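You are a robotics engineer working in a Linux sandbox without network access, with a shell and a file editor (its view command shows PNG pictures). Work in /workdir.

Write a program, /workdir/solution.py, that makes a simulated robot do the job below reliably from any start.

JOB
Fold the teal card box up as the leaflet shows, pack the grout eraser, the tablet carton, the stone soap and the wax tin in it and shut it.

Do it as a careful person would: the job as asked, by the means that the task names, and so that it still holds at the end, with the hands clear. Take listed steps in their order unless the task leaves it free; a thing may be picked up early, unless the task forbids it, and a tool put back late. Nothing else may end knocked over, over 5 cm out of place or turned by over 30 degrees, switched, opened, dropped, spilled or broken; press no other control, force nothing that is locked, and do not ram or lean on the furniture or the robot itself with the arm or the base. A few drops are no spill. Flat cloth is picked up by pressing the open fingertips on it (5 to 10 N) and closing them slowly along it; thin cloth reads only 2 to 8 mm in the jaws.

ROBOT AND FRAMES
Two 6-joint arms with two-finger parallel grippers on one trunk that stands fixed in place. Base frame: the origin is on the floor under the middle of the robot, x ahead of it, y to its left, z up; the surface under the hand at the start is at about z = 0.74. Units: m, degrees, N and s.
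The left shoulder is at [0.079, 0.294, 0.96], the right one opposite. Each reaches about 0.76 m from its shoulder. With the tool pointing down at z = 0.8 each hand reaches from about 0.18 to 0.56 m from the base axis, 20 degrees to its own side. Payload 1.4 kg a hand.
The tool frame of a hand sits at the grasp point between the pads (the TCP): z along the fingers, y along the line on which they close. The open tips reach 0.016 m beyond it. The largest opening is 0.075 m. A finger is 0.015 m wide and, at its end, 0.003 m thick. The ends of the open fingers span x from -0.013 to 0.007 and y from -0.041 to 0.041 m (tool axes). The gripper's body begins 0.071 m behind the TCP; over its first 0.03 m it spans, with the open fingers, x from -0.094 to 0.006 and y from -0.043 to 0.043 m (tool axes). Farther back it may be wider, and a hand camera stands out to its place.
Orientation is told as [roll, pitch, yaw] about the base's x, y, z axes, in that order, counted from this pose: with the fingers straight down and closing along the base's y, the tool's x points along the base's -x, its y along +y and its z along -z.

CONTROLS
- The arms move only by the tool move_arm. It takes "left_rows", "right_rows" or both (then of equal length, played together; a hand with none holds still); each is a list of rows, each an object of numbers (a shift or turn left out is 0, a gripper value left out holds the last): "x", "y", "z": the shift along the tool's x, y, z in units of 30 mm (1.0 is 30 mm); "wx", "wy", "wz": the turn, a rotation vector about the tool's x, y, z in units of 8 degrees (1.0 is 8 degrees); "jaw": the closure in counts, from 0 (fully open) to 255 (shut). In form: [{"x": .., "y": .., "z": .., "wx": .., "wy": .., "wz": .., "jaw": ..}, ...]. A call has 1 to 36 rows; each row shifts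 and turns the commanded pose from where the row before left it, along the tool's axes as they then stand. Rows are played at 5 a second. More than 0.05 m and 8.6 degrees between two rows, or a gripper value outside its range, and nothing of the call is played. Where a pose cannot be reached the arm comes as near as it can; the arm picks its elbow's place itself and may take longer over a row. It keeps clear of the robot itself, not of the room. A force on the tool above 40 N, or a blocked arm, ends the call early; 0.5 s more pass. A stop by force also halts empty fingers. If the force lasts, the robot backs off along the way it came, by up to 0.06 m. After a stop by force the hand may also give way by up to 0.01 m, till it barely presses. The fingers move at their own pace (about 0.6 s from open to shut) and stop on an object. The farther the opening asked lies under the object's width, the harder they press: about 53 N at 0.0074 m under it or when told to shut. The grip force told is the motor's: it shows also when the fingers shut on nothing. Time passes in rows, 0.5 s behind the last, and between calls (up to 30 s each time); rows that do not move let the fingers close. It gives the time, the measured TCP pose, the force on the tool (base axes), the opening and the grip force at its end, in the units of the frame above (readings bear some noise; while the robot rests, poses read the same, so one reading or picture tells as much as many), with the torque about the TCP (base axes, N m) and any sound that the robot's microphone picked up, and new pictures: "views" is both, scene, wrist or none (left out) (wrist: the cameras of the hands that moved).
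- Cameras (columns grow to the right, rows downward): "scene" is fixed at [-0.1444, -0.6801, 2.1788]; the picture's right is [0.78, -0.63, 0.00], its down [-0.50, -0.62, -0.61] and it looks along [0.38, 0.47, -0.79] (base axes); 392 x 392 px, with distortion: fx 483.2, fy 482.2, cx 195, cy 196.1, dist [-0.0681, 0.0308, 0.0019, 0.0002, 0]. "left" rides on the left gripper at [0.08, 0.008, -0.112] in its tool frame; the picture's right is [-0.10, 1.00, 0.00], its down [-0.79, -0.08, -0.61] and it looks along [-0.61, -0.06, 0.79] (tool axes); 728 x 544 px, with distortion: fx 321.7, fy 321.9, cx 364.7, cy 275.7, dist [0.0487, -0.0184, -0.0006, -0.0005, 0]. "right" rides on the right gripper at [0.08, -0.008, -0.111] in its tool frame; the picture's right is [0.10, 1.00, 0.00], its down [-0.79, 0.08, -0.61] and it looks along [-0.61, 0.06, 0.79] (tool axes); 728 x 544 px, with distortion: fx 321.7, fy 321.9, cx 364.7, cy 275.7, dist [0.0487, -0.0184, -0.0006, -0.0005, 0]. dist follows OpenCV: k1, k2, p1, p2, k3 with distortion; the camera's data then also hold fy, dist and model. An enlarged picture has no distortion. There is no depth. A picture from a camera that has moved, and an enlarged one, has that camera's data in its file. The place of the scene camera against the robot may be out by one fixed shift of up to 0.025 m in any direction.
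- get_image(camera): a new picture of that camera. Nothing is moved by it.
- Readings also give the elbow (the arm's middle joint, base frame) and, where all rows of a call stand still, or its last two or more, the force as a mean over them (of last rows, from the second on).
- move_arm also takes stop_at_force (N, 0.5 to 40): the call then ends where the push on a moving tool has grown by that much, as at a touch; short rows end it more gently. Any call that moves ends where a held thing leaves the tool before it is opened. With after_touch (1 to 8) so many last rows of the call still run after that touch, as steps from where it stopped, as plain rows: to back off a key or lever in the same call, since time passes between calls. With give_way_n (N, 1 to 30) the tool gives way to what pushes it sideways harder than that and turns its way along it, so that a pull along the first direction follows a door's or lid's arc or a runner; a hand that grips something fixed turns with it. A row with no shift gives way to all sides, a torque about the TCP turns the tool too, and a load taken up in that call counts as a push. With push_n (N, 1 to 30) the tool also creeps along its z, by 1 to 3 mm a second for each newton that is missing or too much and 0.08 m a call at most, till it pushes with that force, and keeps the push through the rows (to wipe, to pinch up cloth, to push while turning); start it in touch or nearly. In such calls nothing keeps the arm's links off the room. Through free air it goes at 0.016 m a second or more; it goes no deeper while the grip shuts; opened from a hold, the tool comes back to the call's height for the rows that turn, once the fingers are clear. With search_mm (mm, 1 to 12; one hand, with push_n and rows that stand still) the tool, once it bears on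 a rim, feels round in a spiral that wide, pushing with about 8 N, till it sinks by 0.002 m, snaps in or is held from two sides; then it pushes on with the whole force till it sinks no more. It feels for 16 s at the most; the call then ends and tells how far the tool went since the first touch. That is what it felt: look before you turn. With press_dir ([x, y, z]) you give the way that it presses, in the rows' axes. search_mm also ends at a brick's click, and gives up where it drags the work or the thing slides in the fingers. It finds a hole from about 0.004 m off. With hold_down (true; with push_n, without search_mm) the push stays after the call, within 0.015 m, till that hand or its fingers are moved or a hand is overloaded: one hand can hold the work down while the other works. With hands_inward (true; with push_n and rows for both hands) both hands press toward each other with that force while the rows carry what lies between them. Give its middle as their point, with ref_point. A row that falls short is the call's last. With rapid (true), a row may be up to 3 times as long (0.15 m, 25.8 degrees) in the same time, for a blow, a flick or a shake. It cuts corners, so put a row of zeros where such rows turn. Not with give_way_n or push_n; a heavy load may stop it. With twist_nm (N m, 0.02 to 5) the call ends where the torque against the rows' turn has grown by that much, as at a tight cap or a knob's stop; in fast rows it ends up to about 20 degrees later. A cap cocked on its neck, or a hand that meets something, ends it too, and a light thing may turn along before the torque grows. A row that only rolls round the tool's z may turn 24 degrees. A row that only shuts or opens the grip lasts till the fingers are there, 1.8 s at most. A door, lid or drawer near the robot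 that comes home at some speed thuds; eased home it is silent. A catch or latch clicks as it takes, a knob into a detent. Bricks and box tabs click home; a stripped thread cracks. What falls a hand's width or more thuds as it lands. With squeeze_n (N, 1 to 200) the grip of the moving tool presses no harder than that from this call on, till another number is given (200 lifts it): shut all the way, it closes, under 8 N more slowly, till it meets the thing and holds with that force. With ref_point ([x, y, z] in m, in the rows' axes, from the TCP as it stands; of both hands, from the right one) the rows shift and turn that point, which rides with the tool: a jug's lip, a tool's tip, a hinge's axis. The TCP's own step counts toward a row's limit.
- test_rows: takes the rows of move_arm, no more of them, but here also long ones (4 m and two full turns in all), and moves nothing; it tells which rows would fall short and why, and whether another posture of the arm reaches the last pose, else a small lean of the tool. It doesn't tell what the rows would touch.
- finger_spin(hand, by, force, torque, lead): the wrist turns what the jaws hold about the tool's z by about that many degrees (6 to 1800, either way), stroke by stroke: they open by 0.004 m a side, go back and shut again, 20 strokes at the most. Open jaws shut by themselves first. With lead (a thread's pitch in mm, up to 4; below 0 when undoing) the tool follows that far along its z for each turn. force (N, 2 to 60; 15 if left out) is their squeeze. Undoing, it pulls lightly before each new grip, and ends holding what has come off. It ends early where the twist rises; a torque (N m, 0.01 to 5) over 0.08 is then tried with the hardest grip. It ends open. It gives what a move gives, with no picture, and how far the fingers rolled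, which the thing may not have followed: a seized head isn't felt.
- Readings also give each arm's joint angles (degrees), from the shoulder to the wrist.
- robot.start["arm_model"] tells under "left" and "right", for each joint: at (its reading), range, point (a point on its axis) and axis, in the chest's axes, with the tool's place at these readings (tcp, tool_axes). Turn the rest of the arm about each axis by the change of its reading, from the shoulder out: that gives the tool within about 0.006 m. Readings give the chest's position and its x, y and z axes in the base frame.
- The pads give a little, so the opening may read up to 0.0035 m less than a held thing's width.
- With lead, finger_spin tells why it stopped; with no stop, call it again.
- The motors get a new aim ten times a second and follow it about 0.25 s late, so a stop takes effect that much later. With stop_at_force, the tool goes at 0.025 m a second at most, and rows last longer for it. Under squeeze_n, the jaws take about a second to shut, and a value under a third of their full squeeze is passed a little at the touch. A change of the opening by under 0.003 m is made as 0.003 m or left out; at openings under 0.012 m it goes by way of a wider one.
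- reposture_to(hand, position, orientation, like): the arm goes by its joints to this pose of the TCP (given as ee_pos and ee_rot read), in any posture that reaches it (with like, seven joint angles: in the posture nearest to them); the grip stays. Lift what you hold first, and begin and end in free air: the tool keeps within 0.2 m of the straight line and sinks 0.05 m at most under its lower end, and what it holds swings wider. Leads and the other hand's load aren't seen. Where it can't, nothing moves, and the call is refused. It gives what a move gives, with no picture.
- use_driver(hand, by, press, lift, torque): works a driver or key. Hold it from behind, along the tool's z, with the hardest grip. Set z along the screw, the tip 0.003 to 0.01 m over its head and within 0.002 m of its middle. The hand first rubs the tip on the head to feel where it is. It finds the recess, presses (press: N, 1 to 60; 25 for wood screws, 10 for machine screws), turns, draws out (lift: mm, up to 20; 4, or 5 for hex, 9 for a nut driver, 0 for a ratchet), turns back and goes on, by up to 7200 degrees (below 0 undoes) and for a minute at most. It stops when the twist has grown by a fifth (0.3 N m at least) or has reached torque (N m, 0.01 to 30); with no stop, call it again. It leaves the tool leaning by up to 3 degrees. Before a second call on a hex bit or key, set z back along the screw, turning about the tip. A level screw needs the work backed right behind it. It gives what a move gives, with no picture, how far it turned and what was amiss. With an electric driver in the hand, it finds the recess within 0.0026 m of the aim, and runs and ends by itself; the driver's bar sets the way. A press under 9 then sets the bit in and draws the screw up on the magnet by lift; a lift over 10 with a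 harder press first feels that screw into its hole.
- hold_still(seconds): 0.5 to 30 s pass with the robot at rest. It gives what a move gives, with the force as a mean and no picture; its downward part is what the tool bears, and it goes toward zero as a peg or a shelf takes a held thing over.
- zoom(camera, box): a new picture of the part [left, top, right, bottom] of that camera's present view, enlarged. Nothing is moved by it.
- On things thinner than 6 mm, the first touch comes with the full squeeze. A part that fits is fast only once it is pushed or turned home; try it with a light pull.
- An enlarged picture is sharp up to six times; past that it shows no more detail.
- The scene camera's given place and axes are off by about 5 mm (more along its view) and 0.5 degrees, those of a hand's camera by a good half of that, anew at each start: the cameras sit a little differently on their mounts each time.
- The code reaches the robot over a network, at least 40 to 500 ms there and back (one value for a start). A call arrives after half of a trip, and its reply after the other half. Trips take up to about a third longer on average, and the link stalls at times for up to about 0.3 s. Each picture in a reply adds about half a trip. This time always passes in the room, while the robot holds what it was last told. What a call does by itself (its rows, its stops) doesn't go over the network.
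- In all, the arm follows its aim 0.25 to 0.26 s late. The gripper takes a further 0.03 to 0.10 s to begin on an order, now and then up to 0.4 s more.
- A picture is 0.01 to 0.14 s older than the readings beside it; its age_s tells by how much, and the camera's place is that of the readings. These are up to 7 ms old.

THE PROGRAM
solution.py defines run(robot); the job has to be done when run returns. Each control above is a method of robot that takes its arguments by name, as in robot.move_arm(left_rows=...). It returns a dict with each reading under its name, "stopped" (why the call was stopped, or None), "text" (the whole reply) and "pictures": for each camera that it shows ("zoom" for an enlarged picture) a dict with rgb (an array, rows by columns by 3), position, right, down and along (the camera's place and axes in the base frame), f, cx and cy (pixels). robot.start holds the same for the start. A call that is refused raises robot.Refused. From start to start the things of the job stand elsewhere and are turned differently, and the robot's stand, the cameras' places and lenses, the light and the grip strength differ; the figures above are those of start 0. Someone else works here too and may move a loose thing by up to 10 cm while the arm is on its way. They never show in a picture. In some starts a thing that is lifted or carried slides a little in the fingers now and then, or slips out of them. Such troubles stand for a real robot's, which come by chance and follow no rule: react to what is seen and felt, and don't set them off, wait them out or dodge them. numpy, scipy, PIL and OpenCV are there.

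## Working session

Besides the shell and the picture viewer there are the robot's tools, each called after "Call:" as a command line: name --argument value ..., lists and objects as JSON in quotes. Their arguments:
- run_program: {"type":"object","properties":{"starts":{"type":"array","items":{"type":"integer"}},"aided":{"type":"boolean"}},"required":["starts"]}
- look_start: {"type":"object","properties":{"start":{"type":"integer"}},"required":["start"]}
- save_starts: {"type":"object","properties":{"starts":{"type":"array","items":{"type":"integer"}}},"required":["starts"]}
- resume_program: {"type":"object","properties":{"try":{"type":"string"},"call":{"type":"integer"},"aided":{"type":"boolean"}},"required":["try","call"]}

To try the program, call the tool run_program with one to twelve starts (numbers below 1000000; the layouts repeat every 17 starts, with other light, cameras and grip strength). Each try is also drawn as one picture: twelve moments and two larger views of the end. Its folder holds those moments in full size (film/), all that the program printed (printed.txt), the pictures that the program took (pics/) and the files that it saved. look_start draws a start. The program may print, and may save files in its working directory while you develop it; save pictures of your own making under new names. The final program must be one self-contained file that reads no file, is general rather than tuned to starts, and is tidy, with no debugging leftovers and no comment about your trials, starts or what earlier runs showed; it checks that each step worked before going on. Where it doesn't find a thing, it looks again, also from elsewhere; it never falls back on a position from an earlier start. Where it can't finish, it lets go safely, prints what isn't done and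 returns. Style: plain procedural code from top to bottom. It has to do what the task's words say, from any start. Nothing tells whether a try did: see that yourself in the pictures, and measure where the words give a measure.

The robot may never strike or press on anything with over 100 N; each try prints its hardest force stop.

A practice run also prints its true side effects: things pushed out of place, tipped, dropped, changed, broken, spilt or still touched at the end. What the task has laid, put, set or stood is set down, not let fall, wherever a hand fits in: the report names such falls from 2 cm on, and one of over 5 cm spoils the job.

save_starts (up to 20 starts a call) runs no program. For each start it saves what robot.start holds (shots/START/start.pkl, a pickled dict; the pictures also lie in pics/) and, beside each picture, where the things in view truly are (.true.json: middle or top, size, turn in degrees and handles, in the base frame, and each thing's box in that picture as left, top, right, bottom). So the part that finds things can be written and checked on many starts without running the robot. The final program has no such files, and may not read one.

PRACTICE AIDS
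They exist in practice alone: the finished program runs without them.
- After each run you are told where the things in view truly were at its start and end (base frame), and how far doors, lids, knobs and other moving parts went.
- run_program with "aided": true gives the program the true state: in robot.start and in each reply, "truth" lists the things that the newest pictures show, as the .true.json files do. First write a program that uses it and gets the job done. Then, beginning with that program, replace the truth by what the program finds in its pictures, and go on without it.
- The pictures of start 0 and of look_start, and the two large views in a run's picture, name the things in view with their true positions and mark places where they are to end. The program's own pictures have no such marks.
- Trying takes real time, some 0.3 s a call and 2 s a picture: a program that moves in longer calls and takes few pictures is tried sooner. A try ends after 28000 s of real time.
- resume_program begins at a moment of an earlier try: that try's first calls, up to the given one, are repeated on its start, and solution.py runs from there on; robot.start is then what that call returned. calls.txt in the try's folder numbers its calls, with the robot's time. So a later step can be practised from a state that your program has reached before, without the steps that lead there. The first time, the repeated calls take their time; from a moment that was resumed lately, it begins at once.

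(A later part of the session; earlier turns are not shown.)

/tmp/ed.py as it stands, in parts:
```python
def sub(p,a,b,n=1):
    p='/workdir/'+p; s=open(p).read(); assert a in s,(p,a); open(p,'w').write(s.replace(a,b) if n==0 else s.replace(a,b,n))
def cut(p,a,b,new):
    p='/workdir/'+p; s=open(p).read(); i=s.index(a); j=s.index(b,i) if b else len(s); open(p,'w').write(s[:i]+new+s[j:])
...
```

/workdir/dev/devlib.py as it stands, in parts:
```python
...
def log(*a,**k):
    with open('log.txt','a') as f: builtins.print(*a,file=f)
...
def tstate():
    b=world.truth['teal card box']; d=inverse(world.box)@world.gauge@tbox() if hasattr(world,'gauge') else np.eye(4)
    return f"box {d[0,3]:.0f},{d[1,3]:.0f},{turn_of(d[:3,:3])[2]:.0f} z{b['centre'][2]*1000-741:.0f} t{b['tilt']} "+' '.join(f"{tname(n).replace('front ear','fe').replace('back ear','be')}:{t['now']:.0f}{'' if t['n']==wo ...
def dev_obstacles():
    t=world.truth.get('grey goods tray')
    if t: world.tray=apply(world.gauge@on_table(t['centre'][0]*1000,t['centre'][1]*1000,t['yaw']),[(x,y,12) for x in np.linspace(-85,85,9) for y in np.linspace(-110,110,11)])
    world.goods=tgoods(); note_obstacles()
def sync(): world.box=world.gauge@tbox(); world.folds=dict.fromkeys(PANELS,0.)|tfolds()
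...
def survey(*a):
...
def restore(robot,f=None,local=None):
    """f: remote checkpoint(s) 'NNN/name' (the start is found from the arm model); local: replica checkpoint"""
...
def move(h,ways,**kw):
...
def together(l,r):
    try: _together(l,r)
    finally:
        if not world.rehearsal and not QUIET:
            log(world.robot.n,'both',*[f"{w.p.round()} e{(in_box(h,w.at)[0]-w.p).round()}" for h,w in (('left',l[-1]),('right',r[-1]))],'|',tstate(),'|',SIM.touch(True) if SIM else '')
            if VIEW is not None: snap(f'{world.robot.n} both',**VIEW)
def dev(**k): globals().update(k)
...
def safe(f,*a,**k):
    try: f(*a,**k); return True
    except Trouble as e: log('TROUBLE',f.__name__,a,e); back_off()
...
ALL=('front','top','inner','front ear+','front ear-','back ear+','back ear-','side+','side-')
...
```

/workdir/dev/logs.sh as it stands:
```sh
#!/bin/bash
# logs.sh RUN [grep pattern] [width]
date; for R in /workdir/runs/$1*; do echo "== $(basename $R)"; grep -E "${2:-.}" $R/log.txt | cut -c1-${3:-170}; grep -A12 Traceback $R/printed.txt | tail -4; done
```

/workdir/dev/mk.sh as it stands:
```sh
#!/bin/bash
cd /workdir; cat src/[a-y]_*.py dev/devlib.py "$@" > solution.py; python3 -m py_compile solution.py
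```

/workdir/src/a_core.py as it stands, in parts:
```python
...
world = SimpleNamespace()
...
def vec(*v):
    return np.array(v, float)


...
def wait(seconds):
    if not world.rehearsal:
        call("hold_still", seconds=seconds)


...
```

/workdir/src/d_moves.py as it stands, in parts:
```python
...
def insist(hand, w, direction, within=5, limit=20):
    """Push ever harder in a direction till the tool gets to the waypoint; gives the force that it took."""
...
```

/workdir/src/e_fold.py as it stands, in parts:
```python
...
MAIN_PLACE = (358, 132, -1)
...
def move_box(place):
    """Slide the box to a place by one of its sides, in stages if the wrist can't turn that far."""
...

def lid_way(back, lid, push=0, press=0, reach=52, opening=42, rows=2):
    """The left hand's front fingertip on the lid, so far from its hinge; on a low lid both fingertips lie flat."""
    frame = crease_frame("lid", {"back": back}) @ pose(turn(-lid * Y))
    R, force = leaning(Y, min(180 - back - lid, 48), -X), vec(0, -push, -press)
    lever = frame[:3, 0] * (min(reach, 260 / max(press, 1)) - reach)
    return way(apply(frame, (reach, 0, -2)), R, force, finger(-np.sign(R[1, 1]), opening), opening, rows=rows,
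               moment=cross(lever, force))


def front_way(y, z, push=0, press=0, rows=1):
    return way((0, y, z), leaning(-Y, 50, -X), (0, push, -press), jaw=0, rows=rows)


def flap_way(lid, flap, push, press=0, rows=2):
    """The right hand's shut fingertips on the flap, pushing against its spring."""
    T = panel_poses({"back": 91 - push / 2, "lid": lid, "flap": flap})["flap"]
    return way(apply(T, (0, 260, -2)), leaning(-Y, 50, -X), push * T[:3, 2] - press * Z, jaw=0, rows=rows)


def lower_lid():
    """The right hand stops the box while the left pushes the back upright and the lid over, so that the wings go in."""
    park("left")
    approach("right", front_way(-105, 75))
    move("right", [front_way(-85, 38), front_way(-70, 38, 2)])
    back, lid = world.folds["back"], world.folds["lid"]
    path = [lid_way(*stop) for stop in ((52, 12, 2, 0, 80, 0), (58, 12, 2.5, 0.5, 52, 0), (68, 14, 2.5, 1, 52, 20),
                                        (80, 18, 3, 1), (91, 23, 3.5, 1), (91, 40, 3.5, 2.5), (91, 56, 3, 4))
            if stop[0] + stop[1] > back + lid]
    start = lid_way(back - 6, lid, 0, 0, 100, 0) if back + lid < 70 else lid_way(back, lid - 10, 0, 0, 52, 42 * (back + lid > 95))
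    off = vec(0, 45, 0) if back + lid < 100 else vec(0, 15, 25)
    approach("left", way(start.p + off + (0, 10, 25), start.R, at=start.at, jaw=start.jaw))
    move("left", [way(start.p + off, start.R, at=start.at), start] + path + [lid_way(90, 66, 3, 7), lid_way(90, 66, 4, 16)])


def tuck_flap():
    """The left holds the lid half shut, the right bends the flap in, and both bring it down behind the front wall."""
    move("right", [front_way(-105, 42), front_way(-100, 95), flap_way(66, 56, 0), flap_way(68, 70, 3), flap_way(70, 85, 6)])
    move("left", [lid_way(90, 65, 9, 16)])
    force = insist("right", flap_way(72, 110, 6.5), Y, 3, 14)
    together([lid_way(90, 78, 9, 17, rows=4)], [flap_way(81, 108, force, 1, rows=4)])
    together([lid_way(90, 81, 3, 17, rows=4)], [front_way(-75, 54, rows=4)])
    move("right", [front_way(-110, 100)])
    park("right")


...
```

```bash
cd /workdir; cut -c1-200 runs/043_start0/log.txt | grep -v "^[0-9]* \(pack\|take\|shift\|let_go\)"; cat runs/043_start0/printed.txt | tail; grep -v "^[0-9]" /tmp/m1.out | cut -c1-170 | tail -50
```

```text
  SURVEY [347. 139.] -12 box 0,0,0 z0 t0 back:32 wing-:94 flap:60 wing+:92 top:83 | err -0.0,-1.6,-0.7  sh 0.68 t 665.9 n 248
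  GOODS carton[-1. -1.]1 soap[ 0. -1.]4 eraser[-1.  0.]0 tin[0. 1.]0 | eraser[ 160. -163.    4.]-89t0 carton[  91. -264.    4.]-89t0 soap[ 162. -263.    4.]-89t0 tin[  88. -164.    4.]-179t0 t 673.3 n
  TRAY [-0. -0.] 0
  SURVEY [360. 134.] -1 box -2,1,-0 z0 t0 back:32 wing-:94 flap:60? wing+:92? top:83 | err -0.7,-1.3,-0.4  sh 0.61 t 693.2 n 266
  OFFSET tablet carton (array([ 1.7, -1. ]), 0) true [ 1.6 -1.  -0.5] -1 tilt 0
  OFFSET tablet carton (array([7.9, 0.5]), -1) true [ 3.8 -1.4  4.1] -1 tilt 1
  GOODS carton[ 0. -4.]5 | carton[-40.  25.   2.]-179t0 t 728.1 n 290
  OFFSET stone soap (array([ 0.4, -3. ]), -2) true [1.  0.4 0. ] -4 tilt 0
  OFFSET stone soap (array([ 6.5, -2.7]), -9) true [ 1.5 -1.   3.2] 0 tilt 7
  GOODS soap[3. 0.]1 | soap[33. 32.  3.]-171t0 t 754.8 n 310
  OFFSET grout eraser (array([ 0.9, -0.9]), 1) true [ 0.8 -0.7 -0.5] 0 tilt 0
  OFFSET grout eraser (array([5.6, 0.4]), 1) true [ 3.1 -1.   5.1] 0 tilt 0
  GOODS eraser[-2.  0.]1 | eraser[-36. -24.   2.]179t0 t 777.8 n 328
  OFFSET wax tin (array([-3.,  1.]), 0) true [-2.4 -0.5 -0.5] 0 tilt 0
  OFFSET wax tin (array([12.8,  1.2]), 0) true [ 3.7 -1.2  4.8] 0 tilt 1
  GOODS tin[4. 1.]0 | tin[ 28. -23.   2.]-146t0 t 798.5 n 344
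  SURVEY [360. 133.] -1 box -1,-2,-0 z0 t0 back:32 wing-:94? flap:60? wing+:92? top:83 | err -0.6,-0.1,-0.1  sh 0.59 t 805.6 n 349
  GOODS carton[ 1. -2.]4 soap[ 0. -5.]-4 eraser[ 0. -4.]-1 tin[-0. -8.]0 | eraser[-36. -24.   2.]179t0 carton[-40.  24.   2.]-179t0 soap[34. 33.  3.]-172t0 tin[ 28. -23.   2.]-146t0 t 807.5 n 351
CKPT pack_goods 351 t 807.5 real 395
END box -1,-0,-0 z0 t0 back:32 wing-:94 flap:60 wing+:92 top:83
  SURVEY [395. 256.] -66 box 9,2,-2 z-0 t0  |  t 13.2 n 5
  SURVEY [371. 322.] -86 box -19,-10,-0 z-0 t0  |  t 26.0 n 9
  SURVEY [371. 327.] -87 box -5,-0,-1 z-0 t0 side+:17 |  t 42.0 n 17
  SURVEY [372. 318.] -81 box 8,1,6 z-0 t0 side+:58 |  t 77.3 n 23
  SURVEY [371. 319.] -81 box -1,-1,0 z-0 t0 side+:83 |  t 111.0 n 29
  SURVEY [371. 314.] -80 box 5,-1,1 z-0 t0 side-:16 side+:83 |  t 126.4 n 37
  SURVEY [367. 310.] -84 box 4,-4,-4 z-0 t0 side-:39 side+:83 |  t 161.7 n 43
  SURVEY [366. 309.] -84 box 1,-1,0 z-0 t0 side-:83 side+:83 |  t 196.8 n 49
CKPT raise_sides 49 t 196.8 real 25
  SURVEY [399. 250.] -10 box -1,0,-0 z-0 t0 side-:83 side+:83 |  t 209.8 n 55
   NEAR {} 30
   NEAR {} 34
  SURVEY [436. 266.] -33 box 33,22,-22 z-0 t0 side-:83 fe+:79 side+:83 |  t 288.8 n 71
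   NEAR {} 35
  SURVEY [552. 258.] -109 box 103,56,-77 z-0 t0 side-:83 fe+:80 side+:83 |  t 367.0 n 87
  SURVEY [397. 251.] -10 box -3,0,-0 z-0 t0 side-:83 fe+:80 side+:83 |  t 381.6 n 93
   NEAR {} 34
  SURVEY [399. 283.] -25 box -4,32,-14 z-0 t0 side-:83 fe+:81 side+:83 |  t 458.0 n 109
   NEAR {} 35
  SURVEY [408. 319.] -42 box -7,37,-18 z-0 t0 side-:83 fe+:82 side+:83 |  t 535.2 n 125
FAILED close_front folding the front ears didn't succeed
 sim 535 s real 62 s
```

```bash
cd /workdir; cat > dev/p1.py <<'E'
def late(robot,f):
    restore(robot,f); dev(SPLIT=False,HIDE=ALL)
    locked=['front','top','inner','front ear+','front ear-','side+','side-']
    world.folds.update(dict.fromkeys(locked,90)); world.live=['back ear+','back ear-','back','lid','flap','wing+','wing-']
def run(robot):
    late(robot,'040_start0/n244'); sync(); dev_obstacles()
    move_box(vec(*MAIN_PLACE)); survey(); dev(SPLIT=2)
    safe(shut_lid); dev(SPLIT=False); survey('back','lid','flap'); wait(20); log('END',tstate())
E
dev/mk.sh dev/p1.py; head -3 runs/043_start0/calls.txt; tail -3 runs/043_start0/calls.txt
```

```text
1 1.8 s move_arm
2 3.0 s move_arm
3 5.5 s move_arm
351 807.5 s get_image
352 810.2 s move_arm
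353 813.7 s hold_still
```

Call:
resume_program --try "040_start0" --call 244 --aided true

```text
start 0: the program ran to its end; ended at 757 s after 43 calls; force stops 0; side effects: none; picture: runs/044_start0/film.png
truly, at the start (base frame, m): teal card box middle [0.411, 0.209, 0.741], turned -112.0 degrees; grout eraser middle [0.47, -0.054, 0.753], turned -101.0 degrees; teal card box inside top [0.413, 0.208, 0.743], turned -112.0 degrees; tablet carton middle [0.381, -0.138, 0.753], turned -101.0 degrees; stone soap middle [0.451, -0.152, 0.753], turned -101.0 degrees; wax tin middle [0.399, -0.04, 0.753], turned 169.0 degrees; teal card box front wall middle [0.329, 0.242, 0.741], turned to -0.0 degrees (shut 90.0, open 0.0); teal card box wall top middle [0.305, 0.252, 0.741], turned to -0.0 degrees (shut 90.0, open 0.0); teal card box right front ear middle [0.285, 0.142, 0.741], turned to -0.0 degrees (shut 90.0, open 0.0); teal card box right side middle [0.37, 0.108, 0.741], turned to 0.0 degrees (shut 90.0, open 0.0); teal card box inner wall middle [0.281, 0.262, 0.741], turned to -0.0 degrees (shut 90.0, open 0.0); grey goods tray middle [0.425, -0.096, 0.746], turned 169.0 degrees; teal card box back wall middle [0.494, 0.175, 0.741], turned to -0.0 degrees (shut 90.0, open 0.0); teal card box left front ear middle [0.368, 0.344, 0.741], turned to -0.0 degrees (shut 90.0, open 0.0); teal card box left side middle [0.453, 0.31, 0.741], turned to 0.0 degrees (shut 90.0, open 0.0); teal card box right back ear middle [0.452, 0.074, 0.741], turned to 0.0 degrees (shut 90.0, open 0.0)
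truly, at the end (base frame, m): teal card box middle [0.357, 0.095, 0.741], turned -1.0 degrees; grout eraser middle [0.47, -0.054, 0.753], turned -101.0 degrees; teal card box inside top [0.358, 0.097, 0.743], turned -1.0 degrees; tablet carton middle [0.381, -0.139, 0.753], turned -101.0 degrees; stone soap middle [0.452, -0.152, 0.753], turned -101.0 degrees; wax tin middle [0.399, -0.041, 0.753], turned 169.0 degrees; teal card box lid flap middle [0.359, 0.149, 0.91], turned to 28.0 degrees (shut 90.0, open 0.0); teal card box left lid wing middle [0.278, 0.16, 0.836], turned to 93.1 degrees (shut 90.0, open 0.0); teal card box lid middle [0.359, 0.175, 0.837], turned to 51.6 degrees (shut 90.0, open 0.0); teal card box left side middle [0.271, 0.097, 0.764], turned to 90.1 degrees (shut 90.0, open 0.0); teal card box wall top middle [0.356, 0.032, 0.787], turned to 82.8 degrees (shut 90.0, open 0.0); teal card box left back ear middle [0.298, 0.16, 0.764], turned to 89.0 degrees (shut 90.0, open 0.0); teal card box right lid wing middle [0.44, 0.157, 0.836], turned to 91.2 degrees (shut 90.0, open 0.0); teal card box inner wall middle [0.356, 0.035, 0.765], turned to 96.2 degrees (shut 90.0, open 0.0); teal card box front wall middle [0.356, 0.028, 0.764], turned to 89.4 degrees (shut 90.0, open 0.0); teal card box back wall middle [0.359, 0.176, 0.759], turned to 51.7 degrees (shut 90.0, open 0.0)
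truly, parts that move: teal card box front wall turns from 90 (shut) to 0 (open) degrees: -0 at the start, -0 to 90.5 on the way, 89.4 at the end; teal card box wall top turns from 90 (shut) to 0 (open) degrees: -0 at the start, -0 to 83.2 on the way, 82.8 at the end; teal card box right front ear turns from 90 (shut) to 0 (open) degrees: -0 at the start, -0 to 90.2 on the way, 89.6 at the end; teal card box right side turns from 90 (shut) to 0 (open) degrees: 0 at the start, 0 to 91.6 on the way, 91.5 at the end; teal card box inner wall turns from 90 (shut) to 0 (open) degrees: -0 at the start, -0 to 96.2 on the way, 96.2 at the end; teal card box back wall turns from 90 (shut) to 0 (open) degrees: -0 at the start, -0 to 90.7 on the way, 51.7 at the end; teal card box left front ear turns from 90 (shut) to 0 (open) degrees: -0 at the start, -0 to 90.2 on the way, 89.6 at the end; teal card box left side turns from 90 (shut) to 0 (open) degrees: 0 at the start, 0 to 90.1 on the way, 90.1 at the end
```

```bash
cd /workdir; dev/logs.sh 044 . 190
```

```text
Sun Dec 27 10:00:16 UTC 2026
== 044_start0
246 take l [-86 0 28] e[-5 4 -9] r[2 0 0] F[0 0 1] w2 g53 | box -5,-0,0 z1 t0 back:32 wing-:94 flap:60? wing+:92? top:83 | 
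247 shift_box l [-69 -20 28] e[-3 3 -8] r[2 0 0] F[-1 1 0] w2 g53 | box 14,-4,11 z1 t1 back:32 wing-:94 flap:60? wing+:92? top:83 | 
248 let_go l [-86 0 93] e[0 1 -6] r[1 -1 0] F[0 0 0] w36 g0 | box -2,-1,-0 z0 t0 back:32 wing-:94 flap:60? wing+:92? top:83 | 
  SURVEY [360. 132.] -1 box -2,-1,-0 z0 t0 back:32 wing-:94 flap:60? wing+:92? top:83 | err -0.7,-1.2,-0.6  sh 0.67 t 674.7 n 252
255 lower_lid r [0 -70 38] e[0 5 4] r[1 0 0] F[-2 -1 0] w0 g38 | box -1,3,0 z1 t0 back:32? wing-:94? flap:60 wing+:92? top:83 | 
257 lower_lid l [0 199 63] e[-3 2 -1] r[1 0 0] F[2 1 0] w0 g40 | box -1,4,0 z1 t0 back:32? wing-:94 flap:60 wing+:92 top:83 | 
258 lower_lid l [0 110 88] e[-4 -2 -3] r[0 0 0] F[0 1 1] w0 g40 | box -1,4,0 z0 t0 back:64 wing-:94 lid:4 flap:60 wing+:92 top:83 | 
259 lower_lid l [0 69 98] e[-4 -1 -4] r[1 0 0] F[2 3 -2] w42 g0 | box -1,5,0 z2 t2 back:89 wing-:94 lid:5 flap:60? wing+:92? top:83 | 
260 lower_lid l [0 33 87] e[-4 4 -8] r[1 0 0] F[1 6 2] w42 g0 | box -1,3,0 z7 t5 back:91 wing-:94? lid:46 flap:60 wing+:92? top:83 | 
261 lower_lid l [0 20 70] e[-3 8 -12] r[3 0 -1] F[-1 4 3] w42 g0 | box -1,-0,0 z0 t0 back:91 wing-:94? lid:74 flap:60 wing+:92? top:83 | 
262 lower_lid l [0 20 70] e[-4 8 -14] r[3 -1 -1] F[-2 4 7] w42 g0 | box -1,-0,0 z0 t0 back:91 wing-:94? lid:74 flap:59 wing+:92? top:83 | 
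263 tuck_flap r [0 -100 95] e[2 0 -1] r[0 0 -1] F[-1 0 -2] w0 g38 | box -3,-3,0 z0 t0 back:91 wing-:94 lid:78 flap:58 wing+:92 top:83 | 
264 tuck_flap r [0 -66 77] e[-3 1 -9] r[-1 0 0] F[-3 -1 1] w0 g38 | box -3,-3,0 z0 t0 back:91 wing-:94? lid:79 flap:58 wing+:92? top:83 | 
265 tuck_flap r [0 -60 72] e[-4 1 -8] r[-1 0 0] F[-2 -6 1] w0 g38 | box -3,-3,0 z0 t0 back:89 wing-:94? lid:83 flap:56 wing+:92? top:83 | 
266 tuck_flap l [0 20 71] e[-5 3 -19] r[3 0 -1] F[1 5 6] w42 g1 | box -3,-3,0 z0 t0 back:89 wing-:94? lid:82 flap:56 wing+:92? top:83 | 
267 insist r [0 -50 64] e[-3 -5 -1] r[-1 1 0] F[-3 -9 2] w0 g39 | box -2,-2,0 z0 t0 back:86 wing-:94? lid:86 flap:50 wing+:92? top:83 | 
268 insist r [0 -50 64] e[-3 -3 -1] r[-1 1 0] F[-2 -11 3] w0 g38 | box -2,-2,0 z0 t0 back:86 wing-:94? lid:86 flap:49 wing+:92? top:83 | 
269 insist r [0 -50 64] e[-3 0 2] r[0 1 0] F[-3 -12 3] w0 g39 | box -2,-2,0 z0 t0 back:86 wing-:94? lid:86 flap:49 wing+:92? top:83 | 
270 both [ 0. 16. 60.] e[ -5.   8. -13.] [  0. -51.  48.] e[-3.  0.  5.] | box -2,-1,0 z0 t0 back:87 wing-:94? lid:91 flap:8 wing+:92? top:83 | 
271 both [ 0. 15. 57.] e[ -7.  -5. -11.] [  0. -75.  54.] e[-2.  3. -0.] | box -5,-16,0 z0 t0 back:91 wing-:94? lid:87 flap:11 wing+:92? top:83 | 
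272 tuck_flap r [0 -110 100] e[-1 0 -4] r[0 0 0] F[2 1 -1] w0 g38 | box -5,-16,0 z0 t0 back:91 wing-:93 lid:87 flap:11 wing+:91 top:83 | 
274 shut_lid l [0 15 49] e[-7 -5 -3] r[-2 2 0] F[-2 4 20] w42 g0 | box -5,-16,0 z0 t0 back:91 wing-:93 lid:87 flap:11? wing+:91 top:83 | 
276 lift_off l [0 36 120] e[-1 1 -5] r[1 -1 0] F[-1 1 -1] w42 g0 | box -2,-38,-1 z0 t0 back:60 wing-:93 lid:57 flap:28 wing+:91 top:83 | 
  SURVEY [357.  95.] -1 box -2,-38,-1 z0 t0 back:60 wing-:93 lid:57 flap:28 wing+:91 top:83 | err -1.2,1.3,0.0 be+-31 wing++121 be--24 sh 0.27,0.49 t 733.2 n 286
END box -1,1,0 z0 t0 back:52 wing-:93 lid:52 flap:28 wing+:91 top:83
```

View /workdir/runs/044_start0/film.png

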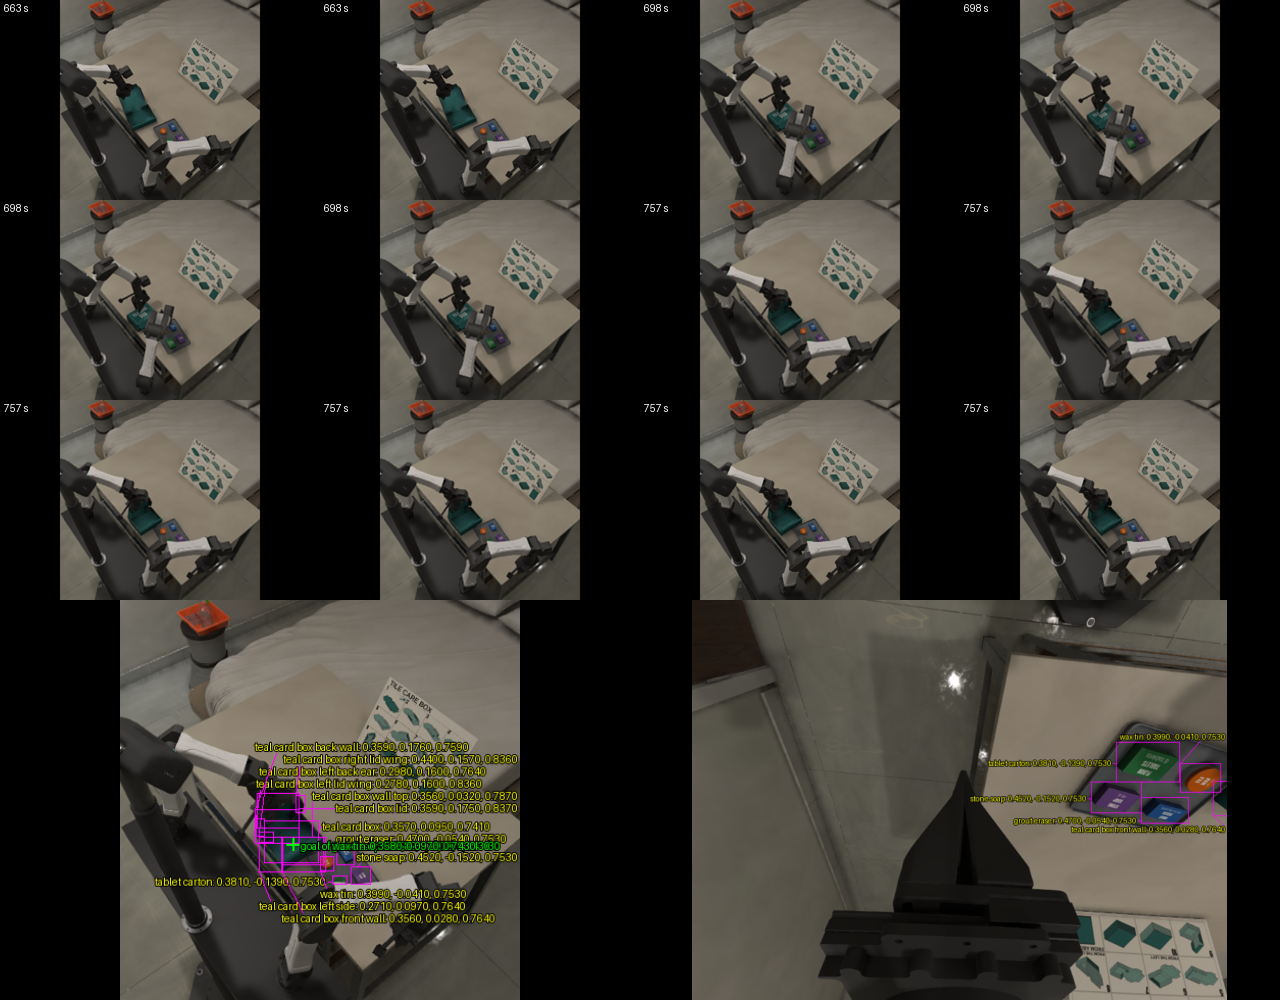

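```bash
cd /workdir; sed -n 173,191p runs/040_start0/log.txt | cut -c1-200; for s in 040_start*; do :; done; grep -l tuck_flap runs/0*/log.txt | head -30; sed -n 1,200p dev/sim.py | cut -c1-240
```

```text
  SURVEY [336. 131.] 0 box 3,2,1 z0 t0 back:32 wing-:94? flap:60? wing+:92? top:83 t 811.4 n 345
CKPT pack_all 345 t 811.4 real 2102
348 lower_lid r [0 -70 38] e[-1 4 1] r[1 0 0] F[-1 -1 2] w0 g0 | box 0,2,0 z0 t0 back:32? wing-:94? flap:60 wing+:92? top:83 | 
350 lower_lid l [0 131 108] e[-4 -3 -4] r[0 0 0] F[2 3 -1] w0 g40 | box 0,2,0 z0 t0 back:59 wing-:94 lid:3 flap:60 wing+:92 top:83 | 
351 lower_lid l [0 69 98] e[-5 -1 -6] r[1 0 0] F[2 2 -1] w42 g0 | box -1,2,0 z0 t0 back:89 wing-:94 lid:5 flap:60? wing+:92? top:83 | 
352 lower_lid l [0 23 77] e[-3 4 -6] r[2 0 0] F[-2 4 5] w42 g0 | box -1,1,0 z0 t0 back:91 wing-:94? lid:58 flap:60 wing+:92? top:83 | 
353 lower_lid l [0 20 70] e[-3 4 -7] r[2 0 0] F[1 3 12] w42 g0 | box -1,1,0 z0 t0 back:91 wing-:94? lid:67 flap:60 wing+:92? top:83 | 
354 tuck_flap r [0 -70 84] e[-1 -1 -3] r[0 0 0] F[-2 -2 1] w0 g0 | box -1,1,0 z0 t0 back:91 wing-:94? lid:67 flap:60 wing+:92? top:83 | 
355 tuck_flap r [0 -60 72] e[-2 2 -4] r[0 0 0] F[-2 -3 1] w0 g0 | box -1,1,0 z0 t0 back:91 wing-:94? lid:67 flap:90 wing+:92? top:83 | 
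356 tuck_flap l [0 20 71] e[-3 2 -7] r[2 0 0] F[2 7 17] w42 g0 | box -1,1,0 z0 t0 back:91 wing-:94? lid:68 flap:91 wing+:92? top:83 | 
357 insist r [0 -48 67] e[-2 11 4] r[1 -1 1] F[-3 -6 -1] w0 g0 | box -1,1,0 z0 t0 back:91 wing-:94? lid:67 flap:137 wing+:92? top:83 | 
358 both [ 0. 16. 60.] e[-4.  1. -4.] [  0. -51.  49.] e[-2. 11.  4.] | box -1,0,0 z0 t0 back:91 wing-:94? lid:77 flap:142 wing+:92? top:83 | 
359 both [ 0. 15. 57.] e[-4. -0. -2.] [  0. -75.  54.] e[-1. -2. -3.] | box -2,-4,0 z0 t0 back:91 be-:98 wing-:94? lid:77 flap:98 be+:97 wing+:92? top:83 | 
360 tuck_flap r [0 -110 100] e[-1 -1 -3] r[0 0 0] F[2 2 -1] w0 g0 | box -2,-4,0 z0 t0 back:91 be-:98 wing-:94 lid:77 flap:98 be+:97 wing+:92 top:83 | 
362 shut_lid l [0 15 49] e[-4 -1 6] r[-1 1 0] F[-2 6 25] w42 g0 | box -2,-5,0 z0 t0 back:91 be-:98 wing-:94 lid:77 flap:98 be+:97 wing+:92 top:83 | 
364 lift_off l [0 36 120] e[-4 4 -6] r[2 -1 0] F[0 0 0] w42 g0 | box -2,-7,0 z0 t0 back:74 wing-:94 lid:56 flap:75 wing+:92 top:83 | 
  SURVEY [334. 124.] 0 box -2,-7,0 z0 t0 back:74 wing-:94 lid:56 flap:75 wing+:92 top:83 t 856.7 n 366
box 0,-0,0 z0 t0 back:50 wing-:94 lid:45 flap:75 wing+:92 top:83
CKPT shut 367 t 862.4 real 2238
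runs/040_start0/log.txt
runs/044_start0/log.txt
"""My own rough model of the robot and the box, for designing moves: python3 dev/sim.py START [x y yaw] [hinge=angle ...]"""
import sys,os,pickle,runpy,json,glob,time,numpy as np,mujoco,cv2
from scipy.spatial.transform import Rotation as Rot
OUT=os.environ.get('OUT','/tmp/sim'); os.makedirs(OUT,exist_ok=True); os.chdir(OUT); open('log.txt','w')
G=runpy.run_path(os.environ.get('SOL','/workdir/solution.py'))['run'].__globals__; g=type('g',(),G); W=G['world']
P=G['PANELS']; HANDS=G['HANDS']; chain=G['chain']; sag=G['sag']; pose=G['pose']; turn=G['turn']
LONG={'side-':'left side','side+':'right side','front ear-':'left front ear','front ear+':'right front ear','back ear-':'left back ear','back ear+':'right back ear','front':'front wall','top':'wall top','inner':'inner wall','back':'back wal
E_=float(os.environ.get('EAR',127)); LEN={'side':127,'front ear':E_,'back ear':E_,'front':float(os.environ.get('FRONT',100)),'top':float(os.environ.get("TOP",200)),'inner':float(os.environ.get("TOP",200)),'back':140,'lid':140,'flap':140,'wi
f=lambda v,s=1e-3:' '.join(f'{x*s:.6g}' for x in np.ravel(v))
quat=lambda R:f(Rot.from_matrix(R).as_quat()[[3,0,1,2]],1)
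def build(st,things,box,err):
    assets=[]; act=[]; eq=[]
    def mesh(n,V,rgba,extra=''):
        assets.append(f'<mesh name="{n}" vertex="{f(V)}"/>'); return f'<geom name="{n}" type="mesh" mesh="{n}" rgba="{rgba}" {extra}/>'
    def bx(n,lo,hi,rgba,extra=''): lo,hi=np.array(lo,float),np.array(hi,float); return f'<geom name="{n}" type="box" pos="{f((lo+hi)/2)}" size="{f((hi-lo)/2)}" rgba="{rgba}" {extra}/>'
    arms={}; s=''
    for k,h in enumerate(HANDS):
        a=arms[h]=G['make_arm'](st,h); a.seat=np.eye(4); G['set_errors'](a,G['USUAL_ERRORS']+err[k]); prev=np.zeros(3); c=f'contype="{2<<k}" conaffinity="{1|(4>>k)}"'; dark='.25 .25 .28 1' if k==0 else '.35 .25 .25 1'
        for i in range(6):
            kp=G['STIFFNESS'][i]/1000
            s+=f'<body pos="{f(a.points[i]-prev)}" gravcomp="1"><inertial pos="0 0 0" mass="{[.2,.3,1.2,.8,.3,.3][i]}" diaginertia="1e-3 1e-3 1e-3"/><joint name="{h}{i}" axis="{f(a.axes[i],1)}" damping="{[5,5,5,1.2,1.2,1][i]}" armature="{[.
            if 0<i<5: s+=f'<geom name="{h[0]}.link{i}" type="capsule" fromto="0 0 0 {f(a.points[i+1]-a.points[i])}" size=".03" rgba=".8 .8 .8 1" {c}/>'
            act.append(f'<position joint="{h}{i}" kp="{kp}"/>'); prev=a.points[i]
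        s+=f'<body name="{h}" pos="{f(a.home[:3,3]-prev)}" quat="{quat(a.home[:3,:3])}" gravcomp="1"><inertial pos="-.04 0 -.1" mass=".5" diaginertia="1e-3 1e-3 1e-3"/>'
        s+=bx(h[0]+'.body',(-96,-43,-100),(6,43,-68),dark,c)+bx(h[0]+'.cam',(62,-24,-135),(105,24,-98),dark,c)+bx(h[0]+'.arm',(0,-15,-125),(70,15,-108),dark,c)+f'<geom name="{h[0]}.motor" type="cylinder" fromto="-.0445 0 -.1 -.0445 0 -.15" 
        for sg in (1,-1):
            n=h[0]+'.f'+'+-'[sg<0]; sec=lambda z,x0,x1,t:[(x,sg*y,z) for x in (x0,x1) for y in (0,t)]
            s+=f'<body gravcomp="1"><inertial pos="0 0 0" mass=".08" diaginertia="1e-4 1e-4 1e-4"/><joint name="{n}" type="slide" axis="0 {sg} 0" damping="30" armature=".5" frictionloss="1" range="0 .0375"/>'
            s+=mesh(n,sec(16,-7,4,2.2)+sec(-9,-29.5,4,7),dark,c+f' friction="{os.environ.get("PAD",.9)}" priority="1" solref="{os.environ.get("SR",.004)} 1" solimp="{os.environ.get("SI",".98 .998 .0005")}"')+mesh(n+'2',sec(-9,-29.5,4,7)+sec
        act.append(f'<position joint="{h[0]}.f+" kp="28800" forcerange="-106 106"/>'); eq.append(f'<joint joint1="{h[0]}.f+" joint2="{h[0]}.f-" solref=".004 1" solimp=".999 .999 .001"/>')
        s+='</body>'*7
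    def panel(n,org):
        p=P[n]; o=np.zeros(3) if p.point is None else p.point; V=p.outline.copy(); col='.1 .6 .6 1' if n.rstrip('+-') in('floor','front','side','back','lid') else '.15 .75 .55 1'
        if n=='inner': V=V[[4,5,6,7]]
        if n=='floor': V=V*(0.985,0.98)
        area=cv2.contourArea(V.astype('float32')); m=area*0.55e-6*5
        t=f'<body name="{n}" pos="{f(o-org)}" gravcomp="0.8">' if p.parent else f'<body name="floor" pos="{f(box[:3,3])}" quat="{quat(box[:3,:3])}" gravcomp="0.8"><freejoint name="floor"/>'
        if p.parent: t+=f'<joint name="{n}" axis="{f(p.axis,1)}" stiffness="{LEN[n.rstrip("+-")]*0.047*57.3e-3*float(os.environ.get('K',1))}" damping=".004" armature="5e-5" range="-30 175"/>'
        t+=mesh(n,[np.r_[v,z]-o for v in V for z in (0,2.8)],col,f'mass="{m}"')
        return t+''.join(panel(c,o) for c in P if P[c].parent==n)+'</body>'
    s+=panel('floor',np.zeros(3))
    for t in things:
        if 'yaw' not in t or 'centre' not in t: continue
        n=t['name']; R=turn([0,0,t['yaw']]); z=np.array(t['size'])*1000; c=np.array(t['centre'])*1000
        if 'tray' in n:
            s+=f'<body name="{n}" pos="{f((c[0],c[1],740))}" quat="{quat(R)}">'+bx('tray',(-85,-110,0),(85,110,4),'.5 .5 .5 1')+''.join(bx(f'tray{i}',lo+(0,),hi+(12,),'.5 .5 .5 1') for i,(lo,hi) in enumerate([((-85,-110),(-82,110)),((82,-11
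        elif 'teal' not in n:
            s+=f'<body name="{n}" pos="{f((c[0],c[1],744.05+z[2]/2))}" quat="{quat(R)}"><freejoint/><geom name="{n}" mass=".04" rgba=".7 .4 .2 1" '+(f'type="cylinder" size="{f(z[1:]/2)}"' if 'tin' in n else f'type="box" size="{f(z/2)}"')+'/
    x=f'''<mujoco><option timestep=".002" integrator="implicitfast" cone="elliptic" impratio="10" iterations="30" tolerance="1e-6"><flag sleep="disable"/></option><default><geom friction="{os.environ.get('MU',.5)}" solref=".004 1" solimp=".
    <geom name="table" type="plane" pos="0 0 .74" size="2 2 .1" rgba=".8 .75 .65 1"/>{s}</worldbody><equality>{''.join(eq)}</equality><actuator>{''.join(act)}</actuator></mujoco>'''
    return mujoco.MjModel.from_xml_string(x),arms
class Robot:
    class Refused(Exception): pass
    def __init__(s,n,box=None,folds={},seed=None):
        st=s.st=pickle.load(open(f'/workdir/shots/{n}/start.pkl','rb')); s.things={t['name']:t for p in glob.glob(f'/workdir/shots/{n}/pics/*.true.json') for t in json.load(open(p))['things']}
        b=s.things['teal card box']; box=box or (b['centre'][0]*1000,b['centre'][1]*1000,b['yaw'])
        err=np.zeros((2,17)) if seed is None else np.random.default_rng(seed).normal(size=(2,17))*np.r_[.1,.06,.08,.3,.3,.5,np.zeros(11)]
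        s.m,s.arms=build(st,s.things.values(),pose(turn([0,0,box[2]]),(*box[:2],740)),err); m=s.m; d=s.d=mujoco.MjData(m); s.S=S=type(W)()
        s.hq=np.array([m.joint(n).qposadr[0] for n in LONG]); s.k0=m.jnt_stiffness.copy(); S.rest=np.array([folds.get(n,0.) for n in LONG],float); d.qpos[s.hq]=np.radians(S.rest); S.latched=False
        s.jq={h:m.joint(h+'0').qposadr[0]+np.arange(6) for h in HANDS}; s.ja={h:7*k+np.arange(6) for k,h in enumerate(HANDS)}; S.cmd={}; S.q={}; S.jaw={h:75. for h in HANDS}; S.sq={h:53 for h in HANDS}
        for h in HANDS:
            a=s.arms[h]; q=S.q[h]=np.radians(st[h+'_joint angles'])[[0,1,3,4,5,6]]; d.qpos[s.jq[h]]=d.ctrl[s.ja[h]]=q+sag(a,q)-a.zero; S.cmd[h]=chain(a.told,q)[0]
            d.joint(h[0]+'.f+').qpos=d.joint(h[0]+'.f-').qpos=d.ctrl[s.ja[h][0]+6]=.0375
        s.snd=[]; s.seen={}; s.film=[]; s.run(.3); s.start=s.reply(None)|{k:st[k] for k in('arm_model','chest axes','chest position','pictures')}
    def save(s,n): pickle.dump((s.d.qpos.copy(),s.d.qvel.copy(),s.d.ctrl.copy(),s.d.time,vars(s.S)),open(f'/tmp/sim/state_{n}.pkl','wb'))
    def load(s,n): s.d.qpos[:],s.d.qvel[:],s.d.ctrl[:],s.d.time,v=pickle.load(open(f'/tmp/sim/state_{n}.pkl','rb')); vars(s.S).update(v); s.run(.04)
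    def q(s,h): a=s.arms[h]; q=s.d.qpos[s.jq[h]]+a.zero; return q-sag(a,q)
    def wrench(s,h):
        T,p,ax=chain(s.arms[h],s.d.qpos[s.jq[h]]+s.arms[h].zero); J=np.hstack([np.cross(ax,T[:3,3]-p),ax]); tau=-G['STIFFNESS']*(s.d.ctrl[s.ja[h]]-s.d.qpos[s.jq[h]])+np.array([5,5,5,1.2,1.2,1])*1000*s.d.qvel[s.jq[h]]
        return np.r_[np.linalg.lstsq(J[:,:3],tau,rcond=1e-3)[0],0,0,0]
    def run(s,T,goal={}):
        m,d,S=s.m,s.d,s.S; n=max(1,round(T/.02)); c0=d.ctrl.copy()
        for i in range(n):
            for h in HANDS:
                if h in goal: d.ctrl[s.ja[h]]=c0[s.ja[h]]+(goal[h]-c0[s.ja[h]])*(i+1)/n
                j=s.ja[h][0]+6; d.ctrl[j]+=np.clip((S.jaw[h] if S.jaw[h]>.1 else -8)/2000-d.ctrl[j],-.00125,.00125); m.actuator_forcerange[j,0]=-2*S.sq[h]
            th=np.degrees(d.qpos[s.hq]); e=np.maximum(25,.5*abs(th)); S.rest=np.clip(S.rest,th-e,th+e); S.rest+=np.where(th-S.rest>15,np.maximum(.6*th-S.rest,0),0)*.02/9
            m.qpos_spring[s.hq]=np.radians(S.rest); i_=list(LONG).index('inner'); m.jnt_stiffness[:]=s.k0
            tip=G['apply'](G['panel_poses'](dict(zip(LONG,th)))['inner'],(0,-164.6,1.4))
            if not S.latched and tip[1]<-58.5 and tip[2]<2.5 and th[i_]>45: S.latched=True; s.snd.append('heard: click')
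            if S.latched:
                for k in('front','top','inner'): m.jnt_stiffness[m.joint(k).id]=8; m.qpos_spring[m.joint(k).qposadr[0]]=np.pi/2
            mujoco.mj_step(m,d,10)
            for k,v in s.contacts().items(): s.seen[k]=max(v,s.seen.get(k,0))
    def contacts(s):
        o={}; d=s.d; F=d.efc_force; ad=d.contact.efc_address
        for (a,b),e in zip(d.contact.geom,ad):
            if e>=0 and F[e]>0.1: k=(a,b); o[k]=o.get(k,0)+F[e]
        return o
    def touch(s,ever=False):
        o=s.seen if ever else s.contacts(); N=lambda i:s.m.geom(i).name.replace('front ear','fe').replace('back ear','be').rstrip('2'); D={}
        for (a,b),v in o.items():
            if v>.6 and not(N(a) in('top','inner') and '.' not in N(b) and N(b)[:2] in('fe','si')) and N(b)!='tray' and not('table' in N(a) and '.' not in N(b)): k=N(a)+'/'+N(b); D[k]=max(v,D.get(k,0))
        r=' '.join(f'{k}:{v:.0f}' for k,v in D.items()); s.seen={}; r+=''.join(f' {k}{v:.0f}' for k,v in s.flag.items())+(f' hh{s.hh:.0f}' if s.hh<60 else ''); s.hh=999; s.flag={}; return r
    def reply(s,stop):
        r={'stopped':stop,'text':'\n'.join([stop or '']+s.snd),'t':round(s.d.time,1),'pictures':{}}; s.snd=[]; T=[]
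        for h in HANDS:
            q=s.q(h); X=chain(s.arms[h].told,q)[0]; w=s.wrench(h)
            r|={h+'_ee_pos':X[:3,3]/1000,h+'_ee_rot':Rot.from_matrix(X[:3,:3]@np.diag([-1,1,-1])).as_euler('xyz',degrees=True),h+'_joint angles':np.insert(np.degrees(q),2,0),h+'_opening':2*s.d.joint(h[0]+'.f+').qpos[0],h+'_gripper_force':ab
        for n,t in s.things.items():
            if n=='teal card box' or 'teal' not in n and 'yaw' in t and 'centre' in t:
                b=s.d.body('floor' if 'teal' in n else n); R=b.xmat.reshape(3,3); T.append(t|{'centre':b.xpos+(0,0,.001*('teal' in n)),'yaw':np.degrees(np.arctan2(R[1,0],R[0,0])),'tilt':round(np.degrees(np.arccos(min(1,R[2,2]))))})
        r['truth']=T+[{'name':'teal card box '+LONG[n],'now':np.degrees(s.d.qpos[j])} for n,j in zip(LONG,s.hq)]; return r
    def move_arm(s,left_rows=(),right_rows=(),squeeze_n=None,**kw):
        S=s.S; rows={'left':left_rows,'right':right_rows}; stop=None; s.run(.2)
        for i in range(max(map(len,rows.values()))):
            goal={}
            for h,R in rows.items():
                if not R: continue
                r=R[i]; a=s.arms[h]; S.cmd[h]=S.cmd[h]@pose(turn([8*r.get(k,0) for k in('wx','wy','wz')]),[30*r.get(k,0) for k in 'xyz'])
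                q,e=G['solve_joints'](a.told,S.cmd[h],S.q[h]); S.q[h]=q; goal[h]=q+sag(a,s.q(h))-a.zero
                if e>3: stop='out of reach'
                if 'jaw' in r: S.jaw[h]=75*(1-r['jaw']/255)
                if squeeze_n: S.sq[h]=min(53,squeeze_n)
            s.run(.2,goal); s.watch()
            if any(np.linalg.norm(s.wrench(h)[:3])>40 for h in goal): stop='force'
            if stop:
                for h in HANDS: q=S.q[h]=s.q(h); S.cmd[h]=chain(s.arms[h].told,q)[0]; s.d.ctrl[s.ja[h]]=s.d.qpos[s.jq[h]]
                break
        s.run(.5); return s.reply(stop)
    def watch(s):
        m,d=s.m,s.d; GG=[[i for i in range(m.ngeom) if m.geom(i).name.startswith(h[0]+'.')] for h in HANDS]
        if np.linalg.norm(d.body('left').xpos-d.body('right').xpos)<.4:
            s.hh=min(s.hh,1000*min(mujoco.mj_geomDistance(m,d,a,b,.1,None) or 1 for a in GG[0] for b in GG[1]))
        for h in HANDS:
            b=d.body(h); T=pose(b.xmat.reshape(3,3),b.xpos*1000); mo,ca=G['apply'](T,[(-44.5,0,-125),(100,0,-112)])
            if mo[0]<230 and abs(mo[1])<460: s.flag[h[0]+'MOTOR']=min(s.flag.get(h[0]+'MOTOR',999),mo[0])
            if np.hypot(ca[0]-60,abs(ca[1])-300)<85 or ca[0]<160 and ca[2]<875: s.flag[h[0]+'CAM']=ca[0]
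    hh=999; flag={}
    def quiet(s):
        if s.flag or s.hh<40: G['log']('   NEAR',s.flag,round(s.hh))
        s.touch(True)
    def hold_still(s,seconds): s.run(seconds); return s.reply(None)
    def get_image(s,camera): return s.reply(None)
    def view(s,eye=(1,-.8,.7),at=(0,0,30),span=380,size=(400,300)):
        b=s.d.body('floor'); R=turn([0,0,np.degrees(np.arctan2(b.xmat[3],b.xmat[0]))]); z=-R@G['unit'](eye); x=G['unit'](np.cross(z,[0,0,1])); y=np.cross(z,x); o=b.xpos+R@at/1000-z*1.2; w,h=size
        u,v=np.meshgrid(np.arange(w)-w/2,np.arange(h)-h/2); V=z+(u[...,None]*x+v[...,None]*y)*span/1200/w; N=w*h; gid=np.zeros(N,'i4'); dist=np.zeros(N); nr=np.zeros(3*N)
        mujoco.mj_multiRay(s.m,s.d,o,V.ravel(),None,1,-1,gid,dist,nr,N,5.); sh=.55+.45*abs(nr.reshape(-1,3)@G['unit'](-z*.5+x*.4+(0,0,.8)))
        im=(s.m.geom_rgba[gid,:3]*sh[:,None]*255).reshape(h,w,3); e=gid.reshape(h,w); im[1:,1:][(e[1:,1:]!=e[:-1,1:])|(e[1:,1:]!=e[1:,:-1])]*=.6; return im.astype('uint8')
    def snap(s,tag='',**k):
        im=s.view(**k); cv2.putText(im,tag,(4,14),0,.5,(0,0,0),1); s.film.append(im)
    def reel(s):
        F=s.film; c=min(4,len(F)); F=F+[F[0]*0]*(-len(F)%c); cv2.imwrite('/workdir/dev/o.png',np.vstack([np.hstack(F[i:i+c]) for i in range(0,len(F),c)])[...,::-1])
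if __name__=='__main__':
    A=sys.argv[2:]; kv=dict((a.split('=')[0].replace('fe','front ear').replace('be','back ear'),float(a.split('=')[1])) for a in A if '=' in a); box=[float(a) for a in A if '=' not in a]; seed=kv.pop('seed',None)
    r=Robot(int(sys.argv[1]),box,kv,seed and int(seed)); G['SIM']=r; t0=time.time()
    try: G['run'](r)
    finally:
        if r.film: r.reel()
        print(open('log.txt').read(),f'sim {r.d.time:.0f} s real {time.time()-t0:.0f} s')
```

```bash
cd /workdir; cat > /tmp/e.py <<'E'
exec(open('/tmp/ed.py').read())
sub(E,'reach=52, opening=42, rows=2','reach=62, opening=42, rows=2')
sub(E,'min(reach, 260 / max(press, 1))','min(reach, 180 / max(press, 1))')
sub(E,'''((52, 12, 2, 0, 80, 0), (58, 12, 2.5, 0.5, 52, 0), (68, 14, 2.5, 1, 52, 20),
                                        (80, 18, 3, 1), (91, 23, 3.5, 1), (91, 40, 3.5, 2.5), (91, 56, 3, 4))''','''((52, 12, 2, 0, 80, 0), (58, 12, 2.5, 0.5, 62, 0), (68, 14, 2.5, 1, 62, 20),
                                        (80, 18, 3, 1), (91, 23, 3, 1), (91, 40, 3, 2), (91, 54, 2.5, 3))''')
sub(E,'lid_way(back, lid - 10, 0, 0, 52, 42','lid_way(back, lid - 10, 0, 0, 62, 42')
sub(E,'[lid_way(90, 66, 3, 7), lid_way(90, 66, 4, 16)]','[lid_way(90, 62, 2, 5, rows=3)]')
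cut(E,'    move("right", [front_way(-105, 42), front_way(-100, 95)','    move("right", [front_way(-110, 100)])','''    move("right", [front_way(-105, 42), front_way(-100, 100), flap_way(63, 52, 0), flap_way(64, 70, 1.5), flap_way(65, 85, 3)])
    move("left", [lid_way(90, 62, 4, 6)])
    force = insist("right", flap_way(66, 110, 4), Y, 3, 9)
    together([lid_way(90, 78, 4, 7, rows=5)], [flap_way(80, 108, force, 1, rows=5)])
    together([lid_way(90, 85, 3, 9, rows=4)], [front_way(-75, 54, rows=4)])
''')
E
cat /tmp/ed.py; python3 /tmp/e.py; sed -n '/^def lower_lid/,/^# ---/p' src/e_fold.py; sed -i 's/safe(shut_lid); dev(SPLIT=False)/safe(shut_lid); log("AFTER",tstate()); dev(SPLIT=False)/' dev/p1.py;  dev/mk.sh dev/p1.py
```

```text
def sub(p,a,b,n=1):
    p='/workdir/'+p; s=open(p).read(); assert a in s,(p,a); open(p,'w').write(s.replace(a,b) if n==0 else s.replace(a,b,n))
def cut(p,a,b,new):
    p='/workdir/'+p; s=open(p).read(); i=s.index(a); j=s.index(b,i) if b else len(s); open(p,'w').write(s[:i]+new+s[j:])
A,B,C,D,V,E,F,G='src/a_core.py src/b_box.py src/c_vision.py src/d_moves.py src/d_view.py src/e_fold.py src/f_pack.py src/g_main.py'.split()
def lower_lid():
    """The right hand stops the box while the left pushes the back upright and the lid over, so that the wings go in."""
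    park("left")
    approach("right", front_way(-105, 75))
    move("right", [front_way(-85, 38), front_way(-70, 38, 2)])
    back, lid = world.folds["back"], world.folds["lid"]
    path = [lid_way(*stop) for stop in ((52, 12, 2, 0, 80, 0), (58, 12, 2.5, 0.5, 62, 0), (68, 14, 2.5, 1, 62, 20),
                                        (80, 18, 3, 1), (91, 23, 3, 1), (91, 40, 3, 2), (91, 54, 2.5, 3))
            if stop[0] + stop[1] > back + lid]
    start = lid_way(back - 6, lid, 0, 0, 100, 0) if back + lid < 70 else lid_way(back, lid - 10, 0, 0, 62, 42 * (back + lid > 95))
    off = vec(0, 45, 0) if back + lid < 100 else vec(0, 15, 25)
    approach("left", way(start.p + off + (0, 10, 25), start.R, at=start.at, jaw=start.jaw))
    move("left", [way(start.p + off, start.R, at=start.at), start] + path + [lid_way(90, 62, 2, 5, rows=3)])


def tuck_flap():
    """The left holds the lid half shut, the right bends the flap in, and both bring it down behind the front wall."""
    move("right", [front_way(-105, 42), front_way(-100, 100), flap_way(63, 52, 0), flap_way(64, 70, 1.5), flap_way(65, 85, 3)])
    move("left", [lid_way(90, 62, 4, 6)])
    force = insist("right", flap_way(66, 110, 4), Y, 3, 9)
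    together([lid_way(90, 78, 4, 7, rows=5)], [flap_way(80, 108, force, 1, rows=5)])
    together([lid_way(90, 85, 3, 9, rows=4)], [front_way(-75, 54, rows=4)])
    move("right", [front_way(-110, 100)])
    park("right")


def shut_lid():
    """Bring the lid down with its wings and flap inside, and press it level with both fingertips."""
    lid = world.folds["lid"]
    if lid < 72 or world.folds["flap"] < 74:
        lower_lid()
        tuck_flap()
    else:
        start = lid_way(88, lid)
        approach("left", way(start.p + 50 * Z, start.R, at=start.at, jaw=start.jaw))
        move("left", [start, lid_way(88, lid + 3, 1, 17)])
    move("left", [lid_way(89, 91, 1, 18, rows=4)])
    wait(12)
    lift_off("left", 120)
    world.folds.update(back=85, lid=85, flap=90)
```

```bash
cd /workdir; sed -i 's/lid_way(89, 91, 1, 18, rows=4)/lid_way(89, 92, 2, 13, rows=4)/; s/lid_way(88, lid + 3, 1, 17)/lid_way(88, lid + 3, 1, 9)/' src/e_fold.py; dev/mk.sh dev/p1.py
```

```text
(no output)
```

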